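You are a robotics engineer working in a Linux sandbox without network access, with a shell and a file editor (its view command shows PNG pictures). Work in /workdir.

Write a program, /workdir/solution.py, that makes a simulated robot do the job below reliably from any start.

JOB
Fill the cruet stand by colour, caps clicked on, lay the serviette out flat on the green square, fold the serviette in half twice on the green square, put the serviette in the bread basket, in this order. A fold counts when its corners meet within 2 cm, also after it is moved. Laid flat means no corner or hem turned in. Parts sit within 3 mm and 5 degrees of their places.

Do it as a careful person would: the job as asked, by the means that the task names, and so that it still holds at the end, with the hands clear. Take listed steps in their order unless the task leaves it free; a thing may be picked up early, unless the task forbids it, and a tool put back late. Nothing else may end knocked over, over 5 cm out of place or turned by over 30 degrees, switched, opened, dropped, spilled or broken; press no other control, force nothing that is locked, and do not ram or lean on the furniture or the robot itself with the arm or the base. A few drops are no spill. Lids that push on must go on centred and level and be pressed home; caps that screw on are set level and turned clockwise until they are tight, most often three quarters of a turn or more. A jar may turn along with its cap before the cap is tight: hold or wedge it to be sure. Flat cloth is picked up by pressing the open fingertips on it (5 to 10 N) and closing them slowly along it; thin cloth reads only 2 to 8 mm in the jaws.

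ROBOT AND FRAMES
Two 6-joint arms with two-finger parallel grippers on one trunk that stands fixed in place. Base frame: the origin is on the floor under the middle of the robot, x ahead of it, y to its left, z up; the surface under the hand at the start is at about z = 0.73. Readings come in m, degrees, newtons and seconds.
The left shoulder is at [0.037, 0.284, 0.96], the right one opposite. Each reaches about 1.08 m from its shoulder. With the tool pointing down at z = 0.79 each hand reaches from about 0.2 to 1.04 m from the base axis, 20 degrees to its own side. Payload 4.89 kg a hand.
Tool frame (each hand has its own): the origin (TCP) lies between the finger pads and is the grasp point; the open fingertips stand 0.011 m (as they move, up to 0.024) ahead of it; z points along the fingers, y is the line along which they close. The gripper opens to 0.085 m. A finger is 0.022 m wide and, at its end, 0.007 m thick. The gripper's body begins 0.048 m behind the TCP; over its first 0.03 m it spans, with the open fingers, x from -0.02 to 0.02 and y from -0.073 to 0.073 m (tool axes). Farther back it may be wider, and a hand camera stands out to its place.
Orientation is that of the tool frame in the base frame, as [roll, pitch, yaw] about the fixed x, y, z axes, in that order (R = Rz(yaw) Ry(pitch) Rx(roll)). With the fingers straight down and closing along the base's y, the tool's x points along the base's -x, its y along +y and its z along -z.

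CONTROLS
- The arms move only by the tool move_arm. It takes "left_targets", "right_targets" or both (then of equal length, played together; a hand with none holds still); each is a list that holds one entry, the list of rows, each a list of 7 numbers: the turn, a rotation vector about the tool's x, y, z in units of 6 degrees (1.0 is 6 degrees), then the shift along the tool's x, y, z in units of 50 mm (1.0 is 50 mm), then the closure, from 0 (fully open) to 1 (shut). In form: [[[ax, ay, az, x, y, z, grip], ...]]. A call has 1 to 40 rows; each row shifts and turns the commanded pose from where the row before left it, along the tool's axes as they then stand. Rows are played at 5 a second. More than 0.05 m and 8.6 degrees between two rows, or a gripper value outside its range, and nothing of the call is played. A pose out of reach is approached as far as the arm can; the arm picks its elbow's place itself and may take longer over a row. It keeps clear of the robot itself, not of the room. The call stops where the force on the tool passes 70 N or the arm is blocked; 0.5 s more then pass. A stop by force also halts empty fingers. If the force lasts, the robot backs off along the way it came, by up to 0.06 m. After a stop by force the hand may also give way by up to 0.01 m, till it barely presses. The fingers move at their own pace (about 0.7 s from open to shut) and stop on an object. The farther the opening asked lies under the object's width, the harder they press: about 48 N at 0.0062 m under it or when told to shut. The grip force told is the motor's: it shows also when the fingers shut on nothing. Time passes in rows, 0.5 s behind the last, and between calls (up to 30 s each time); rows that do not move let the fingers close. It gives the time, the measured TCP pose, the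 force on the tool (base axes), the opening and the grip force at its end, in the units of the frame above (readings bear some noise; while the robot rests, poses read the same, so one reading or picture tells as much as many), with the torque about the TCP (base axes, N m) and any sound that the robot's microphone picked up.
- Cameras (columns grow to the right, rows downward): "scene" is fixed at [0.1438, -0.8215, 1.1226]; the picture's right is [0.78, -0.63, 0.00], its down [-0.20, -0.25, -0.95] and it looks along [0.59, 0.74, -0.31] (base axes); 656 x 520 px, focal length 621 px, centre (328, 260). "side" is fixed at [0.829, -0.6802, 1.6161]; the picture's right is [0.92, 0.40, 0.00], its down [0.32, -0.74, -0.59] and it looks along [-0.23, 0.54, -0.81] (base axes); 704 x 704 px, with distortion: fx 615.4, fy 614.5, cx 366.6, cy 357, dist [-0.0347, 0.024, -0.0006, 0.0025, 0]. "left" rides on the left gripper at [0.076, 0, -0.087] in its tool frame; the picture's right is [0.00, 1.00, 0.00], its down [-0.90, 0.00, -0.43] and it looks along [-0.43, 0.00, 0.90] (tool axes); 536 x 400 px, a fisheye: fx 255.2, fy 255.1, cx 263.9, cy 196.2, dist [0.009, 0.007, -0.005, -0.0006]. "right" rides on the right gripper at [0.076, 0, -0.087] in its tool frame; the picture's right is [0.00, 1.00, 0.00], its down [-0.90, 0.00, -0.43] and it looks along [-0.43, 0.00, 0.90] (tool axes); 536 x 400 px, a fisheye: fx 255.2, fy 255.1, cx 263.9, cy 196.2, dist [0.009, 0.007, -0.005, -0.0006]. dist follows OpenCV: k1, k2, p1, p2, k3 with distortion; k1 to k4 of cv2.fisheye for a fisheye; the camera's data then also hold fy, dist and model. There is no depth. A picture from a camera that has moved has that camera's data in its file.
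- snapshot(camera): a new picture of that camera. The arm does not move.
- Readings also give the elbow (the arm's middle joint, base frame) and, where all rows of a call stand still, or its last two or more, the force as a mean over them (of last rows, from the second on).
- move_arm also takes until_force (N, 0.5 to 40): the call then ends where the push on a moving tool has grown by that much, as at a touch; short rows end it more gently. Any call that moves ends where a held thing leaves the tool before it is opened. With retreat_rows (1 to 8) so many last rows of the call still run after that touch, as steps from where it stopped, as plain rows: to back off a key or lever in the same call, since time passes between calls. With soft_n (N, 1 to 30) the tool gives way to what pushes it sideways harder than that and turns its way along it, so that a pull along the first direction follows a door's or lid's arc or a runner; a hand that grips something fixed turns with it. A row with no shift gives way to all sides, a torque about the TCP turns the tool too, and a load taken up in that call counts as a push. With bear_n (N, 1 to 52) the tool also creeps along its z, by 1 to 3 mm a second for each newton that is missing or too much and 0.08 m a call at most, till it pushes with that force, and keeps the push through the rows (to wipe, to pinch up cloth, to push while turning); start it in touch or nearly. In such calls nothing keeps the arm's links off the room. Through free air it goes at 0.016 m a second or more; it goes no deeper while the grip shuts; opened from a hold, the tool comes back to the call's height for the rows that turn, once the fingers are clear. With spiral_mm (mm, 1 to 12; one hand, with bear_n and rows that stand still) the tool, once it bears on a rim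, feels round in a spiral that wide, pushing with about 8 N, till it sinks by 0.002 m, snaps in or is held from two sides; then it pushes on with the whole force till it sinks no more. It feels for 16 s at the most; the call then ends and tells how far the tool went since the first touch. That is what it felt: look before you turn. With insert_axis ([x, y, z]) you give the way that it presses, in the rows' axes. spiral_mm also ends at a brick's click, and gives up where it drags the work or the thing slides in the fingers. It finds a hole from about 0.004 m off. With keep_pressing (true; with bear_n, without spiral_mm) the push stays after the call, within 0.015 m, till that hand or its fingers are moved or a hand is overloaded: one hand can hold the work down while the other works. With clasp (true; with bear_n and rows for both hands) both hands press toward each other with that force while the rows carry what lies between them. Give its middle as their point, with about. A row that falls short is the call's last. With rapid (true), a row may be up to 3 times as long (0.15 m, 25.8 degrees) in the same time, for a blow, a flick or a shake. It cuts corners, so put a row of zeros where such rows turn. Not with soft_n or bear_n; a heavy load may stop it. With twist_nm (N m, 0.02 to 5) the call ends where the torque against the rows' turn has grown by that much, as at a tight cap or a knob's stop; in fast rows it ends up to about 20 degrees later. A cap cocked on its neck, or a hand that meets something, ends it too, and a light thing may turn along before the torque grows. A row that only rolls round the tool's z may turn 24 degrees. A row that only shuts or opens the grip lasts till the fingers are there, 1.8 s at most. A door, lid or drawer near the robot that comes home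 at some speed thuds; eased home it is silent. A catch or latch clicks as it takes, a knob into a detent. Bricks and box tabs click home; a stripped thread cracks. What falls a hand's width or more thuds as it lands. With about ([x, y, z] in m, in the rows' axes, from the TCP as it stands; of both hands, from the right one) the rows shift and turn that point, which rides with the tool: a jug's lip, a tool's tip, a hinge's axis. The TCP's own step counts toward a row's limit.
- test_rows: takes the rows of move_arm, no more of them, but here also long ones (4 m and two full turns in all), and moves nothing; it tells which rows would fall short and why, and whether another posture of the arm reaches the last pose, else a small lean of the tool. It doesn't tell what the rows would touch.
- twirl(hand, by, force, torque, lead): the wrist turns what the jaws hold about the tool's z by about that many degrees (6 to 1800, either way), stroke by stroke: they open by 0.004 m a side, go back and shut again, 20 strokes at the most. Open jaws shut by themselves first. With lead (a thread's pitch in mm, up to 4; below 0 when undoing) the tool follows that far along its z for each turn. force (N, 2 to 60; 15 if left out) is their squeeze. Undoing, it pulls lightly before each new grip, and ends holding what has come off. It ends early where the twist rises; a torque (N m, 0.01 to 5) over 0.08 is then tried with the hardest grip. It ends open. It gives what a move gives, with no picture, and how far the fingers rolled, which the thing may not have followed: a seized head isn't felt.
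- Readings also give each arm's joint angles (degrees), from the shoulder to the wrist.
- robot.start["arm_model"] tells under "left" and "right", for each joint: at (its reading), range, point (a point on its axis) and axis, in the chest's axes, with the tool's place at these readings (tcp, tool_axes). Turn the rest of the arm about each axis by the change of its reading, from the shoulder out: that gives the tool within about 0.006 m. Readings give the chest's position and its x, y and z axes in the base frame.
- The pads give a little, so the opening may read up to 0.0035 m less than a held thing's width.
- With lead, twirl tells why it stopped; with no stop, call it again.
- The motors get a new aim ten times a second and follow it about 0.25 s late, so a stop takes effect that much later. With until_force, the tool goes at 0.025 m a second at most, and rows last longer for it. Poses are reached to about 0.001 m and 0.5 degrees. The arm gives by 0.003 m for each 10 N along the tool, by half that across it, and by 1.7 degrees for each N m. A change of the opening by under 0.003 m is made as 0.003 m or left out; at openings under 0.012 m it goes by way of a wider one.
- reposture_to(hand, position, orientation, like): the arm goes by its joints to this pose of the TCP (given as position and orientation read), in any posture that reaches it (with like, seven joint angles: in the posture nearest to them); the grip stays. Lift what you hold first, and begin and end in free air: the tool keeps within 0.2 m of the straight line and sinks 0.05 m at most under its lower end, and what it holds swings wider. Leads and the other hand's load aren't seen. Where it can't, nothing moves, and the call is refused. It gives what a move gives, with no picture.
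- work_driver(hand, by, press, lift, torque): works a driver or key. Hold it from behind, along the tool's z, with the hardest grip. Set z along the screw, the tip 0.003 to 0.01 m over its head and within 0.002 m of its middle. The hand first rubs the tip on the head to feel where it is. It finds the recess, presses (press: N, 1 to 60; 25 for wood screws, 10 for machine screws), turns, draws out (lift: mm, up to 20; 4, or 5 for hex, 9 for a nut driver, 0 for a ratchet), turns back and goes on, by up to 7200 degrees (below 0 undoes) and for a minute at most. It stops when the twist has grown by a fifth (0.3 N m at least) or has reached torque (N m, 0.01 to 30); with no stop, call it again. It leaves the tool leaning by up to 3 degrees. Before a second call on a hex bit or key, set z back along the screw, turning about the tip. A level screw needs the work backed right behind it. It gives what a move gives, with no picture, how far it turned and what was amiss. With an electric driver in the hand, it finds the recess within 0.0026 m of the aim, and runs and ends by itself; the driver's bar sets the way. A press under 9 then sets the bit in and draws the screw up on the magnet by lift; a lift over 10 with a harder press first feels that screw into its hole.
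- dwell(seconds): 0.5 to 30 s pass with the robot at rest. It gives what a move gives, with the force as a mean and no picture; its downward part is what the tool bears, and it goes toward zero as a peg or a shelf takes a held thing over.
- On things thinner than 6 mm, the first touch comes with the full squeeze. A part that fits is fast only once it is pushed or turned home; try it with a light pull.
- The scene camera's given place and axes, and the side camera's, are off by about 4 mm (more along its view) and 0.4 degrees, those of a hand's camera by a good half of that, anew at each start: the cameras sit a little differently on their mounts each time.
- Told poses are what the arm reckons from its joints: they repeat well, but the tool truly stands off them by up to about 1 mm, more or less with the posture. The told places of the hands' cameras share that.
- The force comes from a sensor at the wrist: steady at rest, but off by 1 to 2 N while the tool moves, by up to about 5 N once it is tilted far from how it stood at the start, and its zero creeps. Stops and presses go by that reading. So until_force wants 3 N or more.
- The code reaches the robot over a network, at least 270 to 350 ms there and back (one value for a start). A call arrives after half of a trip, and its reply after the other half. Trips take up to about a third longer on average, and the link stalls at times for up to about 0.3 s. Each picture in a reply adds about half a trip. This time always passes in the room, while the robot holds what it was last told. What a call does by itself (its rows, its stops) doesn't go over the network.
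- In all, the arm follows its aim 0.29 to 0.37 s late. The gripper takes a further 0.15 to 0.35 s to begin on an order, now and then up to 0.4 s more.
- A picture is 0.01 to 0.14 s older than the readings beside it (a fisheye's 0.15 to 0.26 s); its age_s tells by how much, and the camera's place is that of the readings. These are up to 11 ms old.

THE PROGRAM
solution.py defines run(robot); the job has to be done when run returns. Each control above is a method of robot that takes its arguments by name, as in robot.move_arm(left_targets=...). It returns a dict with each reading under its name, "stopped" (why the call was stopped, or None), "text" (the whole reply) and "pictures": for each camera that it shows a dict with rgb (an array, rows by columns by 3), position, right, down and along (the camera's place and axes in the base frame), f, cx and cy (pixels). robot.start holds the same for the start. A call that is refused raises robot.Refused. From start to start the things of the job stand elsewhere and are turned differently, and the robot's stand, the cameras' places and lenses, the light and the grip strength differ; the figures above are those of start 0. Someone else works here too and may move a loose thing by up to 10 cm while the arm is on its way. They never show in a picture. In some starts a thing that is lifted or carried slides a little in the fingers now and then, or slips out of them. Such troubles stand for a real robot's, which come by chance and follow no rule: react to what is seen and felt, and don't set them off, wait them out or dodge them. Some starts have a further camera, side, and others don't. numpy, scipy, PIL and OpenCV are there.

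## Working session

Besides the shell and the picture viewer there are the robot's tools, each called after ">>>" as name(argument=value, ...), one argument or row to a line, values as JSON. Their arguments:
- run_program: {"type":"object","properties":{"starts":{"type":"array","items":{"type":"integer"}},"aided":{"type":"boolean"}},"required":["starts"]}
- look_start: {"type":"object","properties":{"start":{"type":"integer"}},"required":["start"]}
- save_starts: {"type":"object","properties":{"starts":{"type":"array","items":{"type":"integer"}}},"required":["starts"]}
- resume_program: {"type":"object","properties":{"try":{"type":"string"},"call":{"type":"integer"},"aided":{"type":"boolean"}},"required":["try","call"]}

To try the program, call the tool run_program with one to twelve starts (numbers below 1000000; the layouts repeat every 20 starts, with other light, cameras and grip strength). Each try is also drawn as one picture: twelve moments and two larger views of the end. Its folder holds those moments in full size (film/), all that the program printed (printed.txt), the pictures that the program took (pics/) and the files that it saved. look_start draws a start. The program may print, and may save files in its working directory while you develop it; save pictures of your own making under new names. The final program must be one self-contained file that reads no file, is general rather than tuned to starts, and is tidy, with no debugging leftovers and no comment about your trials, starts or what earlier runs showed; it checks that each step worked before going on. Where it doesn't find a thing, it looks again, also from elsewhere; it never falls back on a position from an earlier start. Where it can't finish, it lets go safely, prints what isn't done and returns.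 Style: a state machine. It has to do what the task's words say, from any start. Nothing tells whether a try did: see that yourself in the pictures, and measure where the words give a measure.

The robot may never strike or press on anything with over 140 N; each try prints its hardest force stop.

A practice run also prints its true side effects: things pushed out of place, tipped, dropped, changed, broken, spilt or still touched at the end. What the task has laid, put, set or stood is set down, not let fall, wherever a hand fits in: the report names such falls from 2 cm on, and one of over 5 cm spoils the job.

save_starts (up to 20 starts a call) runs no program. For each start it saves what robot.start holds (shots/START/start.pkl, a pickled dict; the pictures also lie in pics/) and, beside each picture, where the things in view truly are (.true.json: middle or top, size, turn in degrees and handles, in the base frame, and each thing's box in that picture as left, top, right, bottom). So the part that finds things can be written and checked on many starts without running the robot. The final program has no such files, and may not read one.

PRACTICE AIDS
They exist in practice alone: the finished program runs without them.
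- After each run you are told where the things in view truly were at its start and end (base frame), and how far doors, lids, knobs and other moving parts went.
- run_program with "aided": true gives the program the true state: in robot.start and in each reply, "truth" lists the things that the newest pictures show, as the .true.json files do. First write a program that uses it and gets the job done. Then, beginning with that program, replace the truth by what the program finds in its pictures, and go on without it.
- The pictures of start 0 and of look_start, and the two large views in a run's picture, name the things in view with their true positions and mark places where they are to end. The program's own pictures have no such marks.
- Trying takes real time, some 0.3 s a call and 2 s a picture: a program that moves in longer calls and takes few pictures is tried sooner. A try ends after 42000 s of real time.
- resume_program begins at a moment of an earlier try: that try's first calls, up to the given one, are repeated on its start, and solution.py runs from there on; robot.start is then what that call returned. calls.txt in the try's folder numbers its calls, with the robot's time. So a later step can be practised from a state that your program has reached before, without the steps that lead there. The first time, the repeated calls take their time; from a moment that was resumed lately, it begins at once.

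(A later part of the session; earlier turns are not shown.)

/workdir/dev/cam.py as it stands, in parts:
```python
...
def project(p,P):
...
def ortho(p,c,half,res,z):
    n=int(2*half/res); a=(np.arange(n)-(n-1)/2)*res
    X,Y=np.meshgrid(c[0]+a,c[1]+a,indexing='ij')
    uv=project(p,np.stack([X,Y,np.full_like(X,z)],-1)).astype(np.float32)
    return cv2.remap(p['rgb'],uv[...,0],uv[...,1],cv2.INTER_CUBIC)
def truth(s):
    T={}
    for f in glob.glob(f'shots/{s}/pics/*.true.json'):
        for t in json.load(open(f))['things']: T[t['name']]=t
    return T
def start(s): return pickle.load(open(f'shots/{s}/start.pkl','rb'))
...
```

View /tmp/b.png

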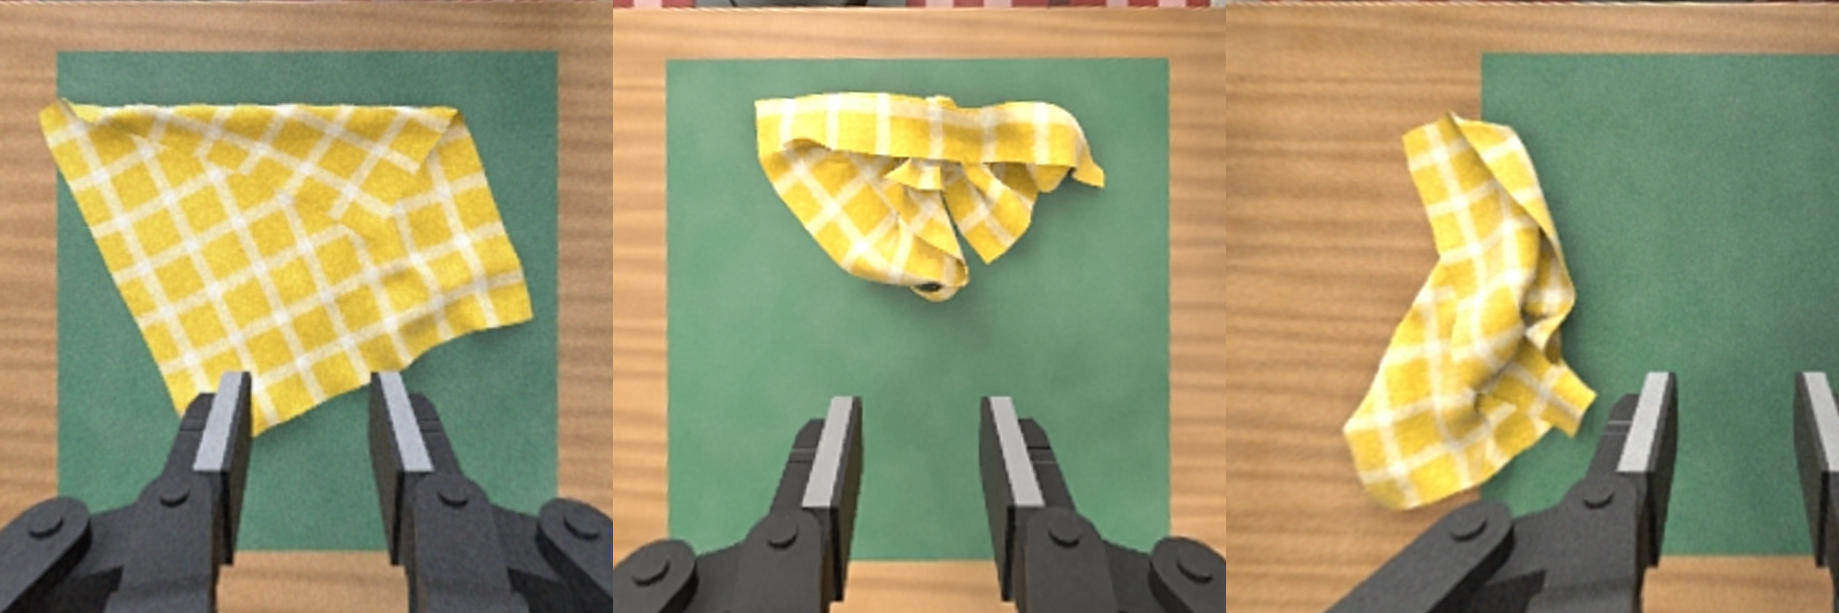

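View /tmp/a.png

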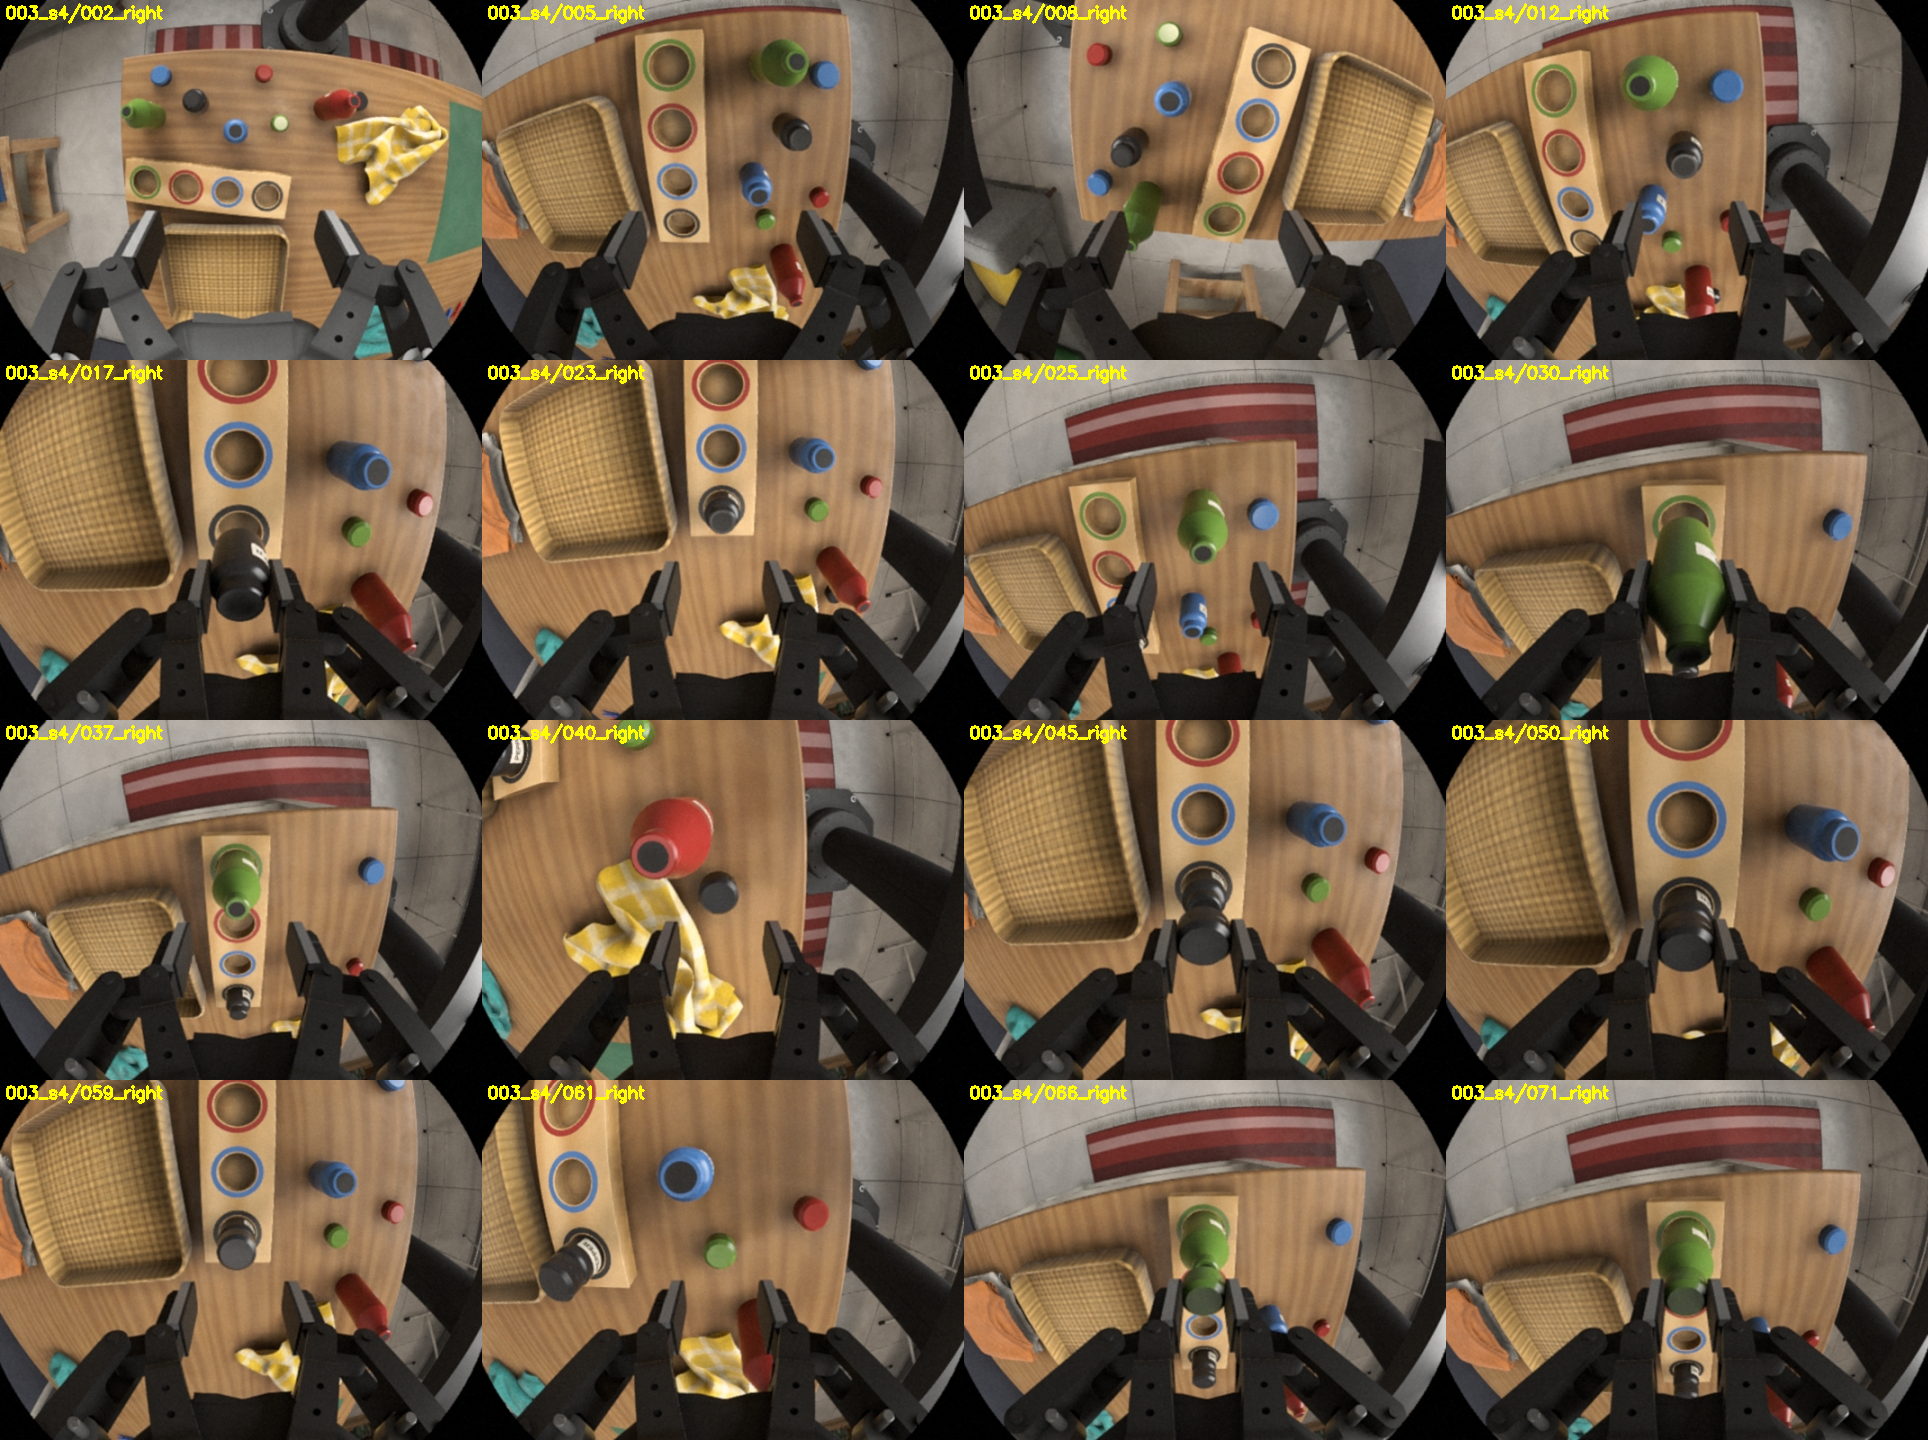

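```bash
cd /workdir; cat > /tmp/s.py <<'E'
import sys; sys.path.insert(0,'dev')
from cam import *
np.set_printoptions(precision=2,suppress=True,linewidth=200)
def col(p,P):
    uv=project(p,np.array(P)).round().astype(int)
    if not(2<uv[0]<533 and 2<uv[1]<397): return np.full(3,np.nan)
    return np.median(p['rgb'][uv[1]-1:uv[1]+2,uv[0]-1:uv[0]+2].reshape(-1,3),0)
def lc(c,w):
    l=np.log((c+4)/(w+4)); return np.array([l[1]-l[0],l[2]-l[1],l[1]])
sc=np.full((700,900,3),255,np.uint8)
for s in range(20):
    d=start(s); T=truth(s); g=T['green square']['top']; p=d['pictures']['left']; c=T['serviette']['centre']
    o=ortho(p,c,0.2,0.002,0.735).reshape(-1,3).astype(float); w=np.median(o,0)
    pr=d['pictures']['right']; wr=np.median(ortho(pr,T['vinegar cap']['centre'],0.08,0.002,0.73).reshape(-1,3),0)
    print(s,w,wr,'green',lc(col(p,[g[0]-0.1,g[1]-0.1,0.73]),w),*[n[0]+str(lc(col(pr,np.array(T[n+' cap']['centre'])+[0,0,0.009]),wr)) for n in('oil','vinegar','salt','pepper')])
ims=[]
for s in [0,3,6,9,11,18]:
    d=start(s); T=truth(s); p=d['pictures']['left']; c=T['serviette']['centre']
    o=ortho(p,c,0.2,0.00125,0.735).astype(np.float32); w=np.median(o.reshape(-1,3),0); l=np.log((o+4)/(w+4))
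    f=lambda a,k:cv2.cvtColor(np.clip(100+k*a,0,255).astype(np.uint8),cv2.COLOR_GRAY2BGR)
    ims.append(np.vstack([o[:,:,::-1].astype(np.uint8),f(l[...,1]-l[...,0],400),f(l[...,2]-l[...,1],200),f(l[...,1],200)]))
cv2.imwrite('/tmp/a.png',np.hstack(ims))
E
python3 /tmp/s.py
```

```text
0 [176. 149. 119.] [169. 139. 112.] green [ 0.53  0.13 -0.07] o[ 0.37 -0.11  0.29] v[-0.42  0.23 -0.27] s[0.58 0.6  0.09] p[ 0.21  0.3  -0.42]
1 [154. 125.  91.] [141. 111.  81.] green [ 0.56  0.17 -0.1 ] o[ 0.47 -0.27  0.26] v[-0.57  0.26 -0.45] s[0.63 0.66 0.08] p[ 0.26  0.3  -0.54]
2 [184. 143.  97.] [186. 142.  99.] green [ 0.55  0.15 -0.09] o[ 0.52 -0.38  0.09] v[-0.63  0.28 -0.52] s[0.63 0.69 0.12] p[ 0.24  0.36 -0.55]
3 [196. 163. 123.] [0. 0. 0.] green [ 0.54  0.14 -0.02] o[ 0.26 -0.5   3.81] v[nan nan nan] s[0.46 0.38 3.74] p[0.07 0.07 2.9 ]
4 [176. 142.  99.] [171. 131.  93.] green [ 0.53  0.17 -0.03] o[ 0.49 -0.34  0.21] v[-0.73  0.2  -0.63] s[0.58 0.62 0.14] p[-0.4   0.25 -0.25]
5 [190. 148.  95.] [203. 156. 105.] green [ 0.52  0.14 -0.03] o[ 0.43 -0.2   0.21] v[-0.66  0.24 -0.58] s[0.61 0.67 0.1 ] p[ 0.22  0.34 -0.45]
6 [196. 153. 105.] [204. 180. 139.] green [ 0.5   0.17 -0.01] o[ 0.39 -0.12  0.25] v[-0.57  0.21 -0.43] s[0.52 0.45 0.15] p[ 0.21  0.3  -0.7 ]
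7 [174. 137.  97.] [158. 122.  89.] green [ 0.51  0.17 -0.04] o[ 0.43 -0.17  0.3 ] v[-0.49  0.26 -0.31] s[0.66 0.65 0.16] p[ 0.23  0.32 -0.45]
8 [172. 131.  92.] [151. 119.  86.] green [ 0.51  0.14 -0.05] o[0.37 0.01 0.53] v[-0.52  0.24 -0.41] s[0.6  0.68 0.12] p[ 0.22  0.33 -0.12]
9 [149. 122.  91.] [160. 129. 101.] green [ 0.51  0.16 -0.07] o[ 0.33 -0.05  0.38] v[-0.2   0.22  0.13] s[0.49 0.53 0.21] p[ 0.19  0.24 -0.46]
10 [184. 147. 111.] [194. 156. 116.] green [ 0.5   0.11 -0.08] o[ 0.36 -0.08  0.24] v[-0.52  0.22 -0.38] s[0.57 0.61 0.06] p[ 0.19  0.31 -0.33]
11 [165. 129.  93.] [177. 132.  94.] green [ 0.52  0.13 -0.05] o[ 0.47 -0.3   0.22] v[-0.62  0.22 -0.54] s[0.6  0.64 0.08] p[ 0.23  0.32 -0.46]
12 [200. 160. 112.] [203. 157. 112.] green [ 0.54  0.16 -0.08] o[ 0.43 -0.2   0.25] v[-0.47  0.24 -0.33] s[0.56 0.63 0.11] p[ 0.23  0.3  -0.37]
13 [178. 140.  97.] [163. 123.  86.] green [ 0.55  0.15 -0.13] o[ 0.44 -0.16  0.27] v[-0.64  0.26 -0.51] s[0.64 0.67 0.05] p[ 0.25  0.33 -0.41]
14 [166. 132.  95.] [165.  123.   84.5] green [ 0.55  0.14 -0.15] o[ 0.48 -0.36  0.19] v[-0.71  0.23 -0.55] s[0.61 0.68 0.08] p[ 0.23  0.34 -0.23]
15 [178. 143. 104.] [0. 0. 0.] green [ 0.5   0.13 -0.01] o[nan nan nan] v[nan nan nan] s[0.17 0.24 3.66] p[nan nan nan]
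16 [144. 121.  89.] [153. 124.  95.] green [ 0.53  0.17 -0.03] o[0.24 0.07 0.57] v[-0.64  0.22 -0.51] s[0.61 0.65 0.13] p[ 0.23  0.31 -0.56]
17 [174. 131.  85.] [199. 151. 105.] green [ 0.51  0.18 -0.02] o[0.27 0.33 0.51] v[-0.5   0.23 -0.3 ] s[0.55 0.6  0.14] p[ 0.21  0.28 -0.26]
18 [194. 153. 112.] [175. 139. 111.] green [ 0.54  0.17 -0.03] o[0.22 0.12 0.59] v[-0.58  0.24 -0.45] s[0.61 0.63 0.06] p[ 0.16  0.23 -0.1 ]
19 [161. 127.  86.] [155. 124.  92.] green [0.52 0.17 0.06] o[ 0.45 -0.35  0.17] v[-0.66  0.19 -0.48] s[0.32 0.42 0.54] p[ 0.2   0.29 -0.77]
```

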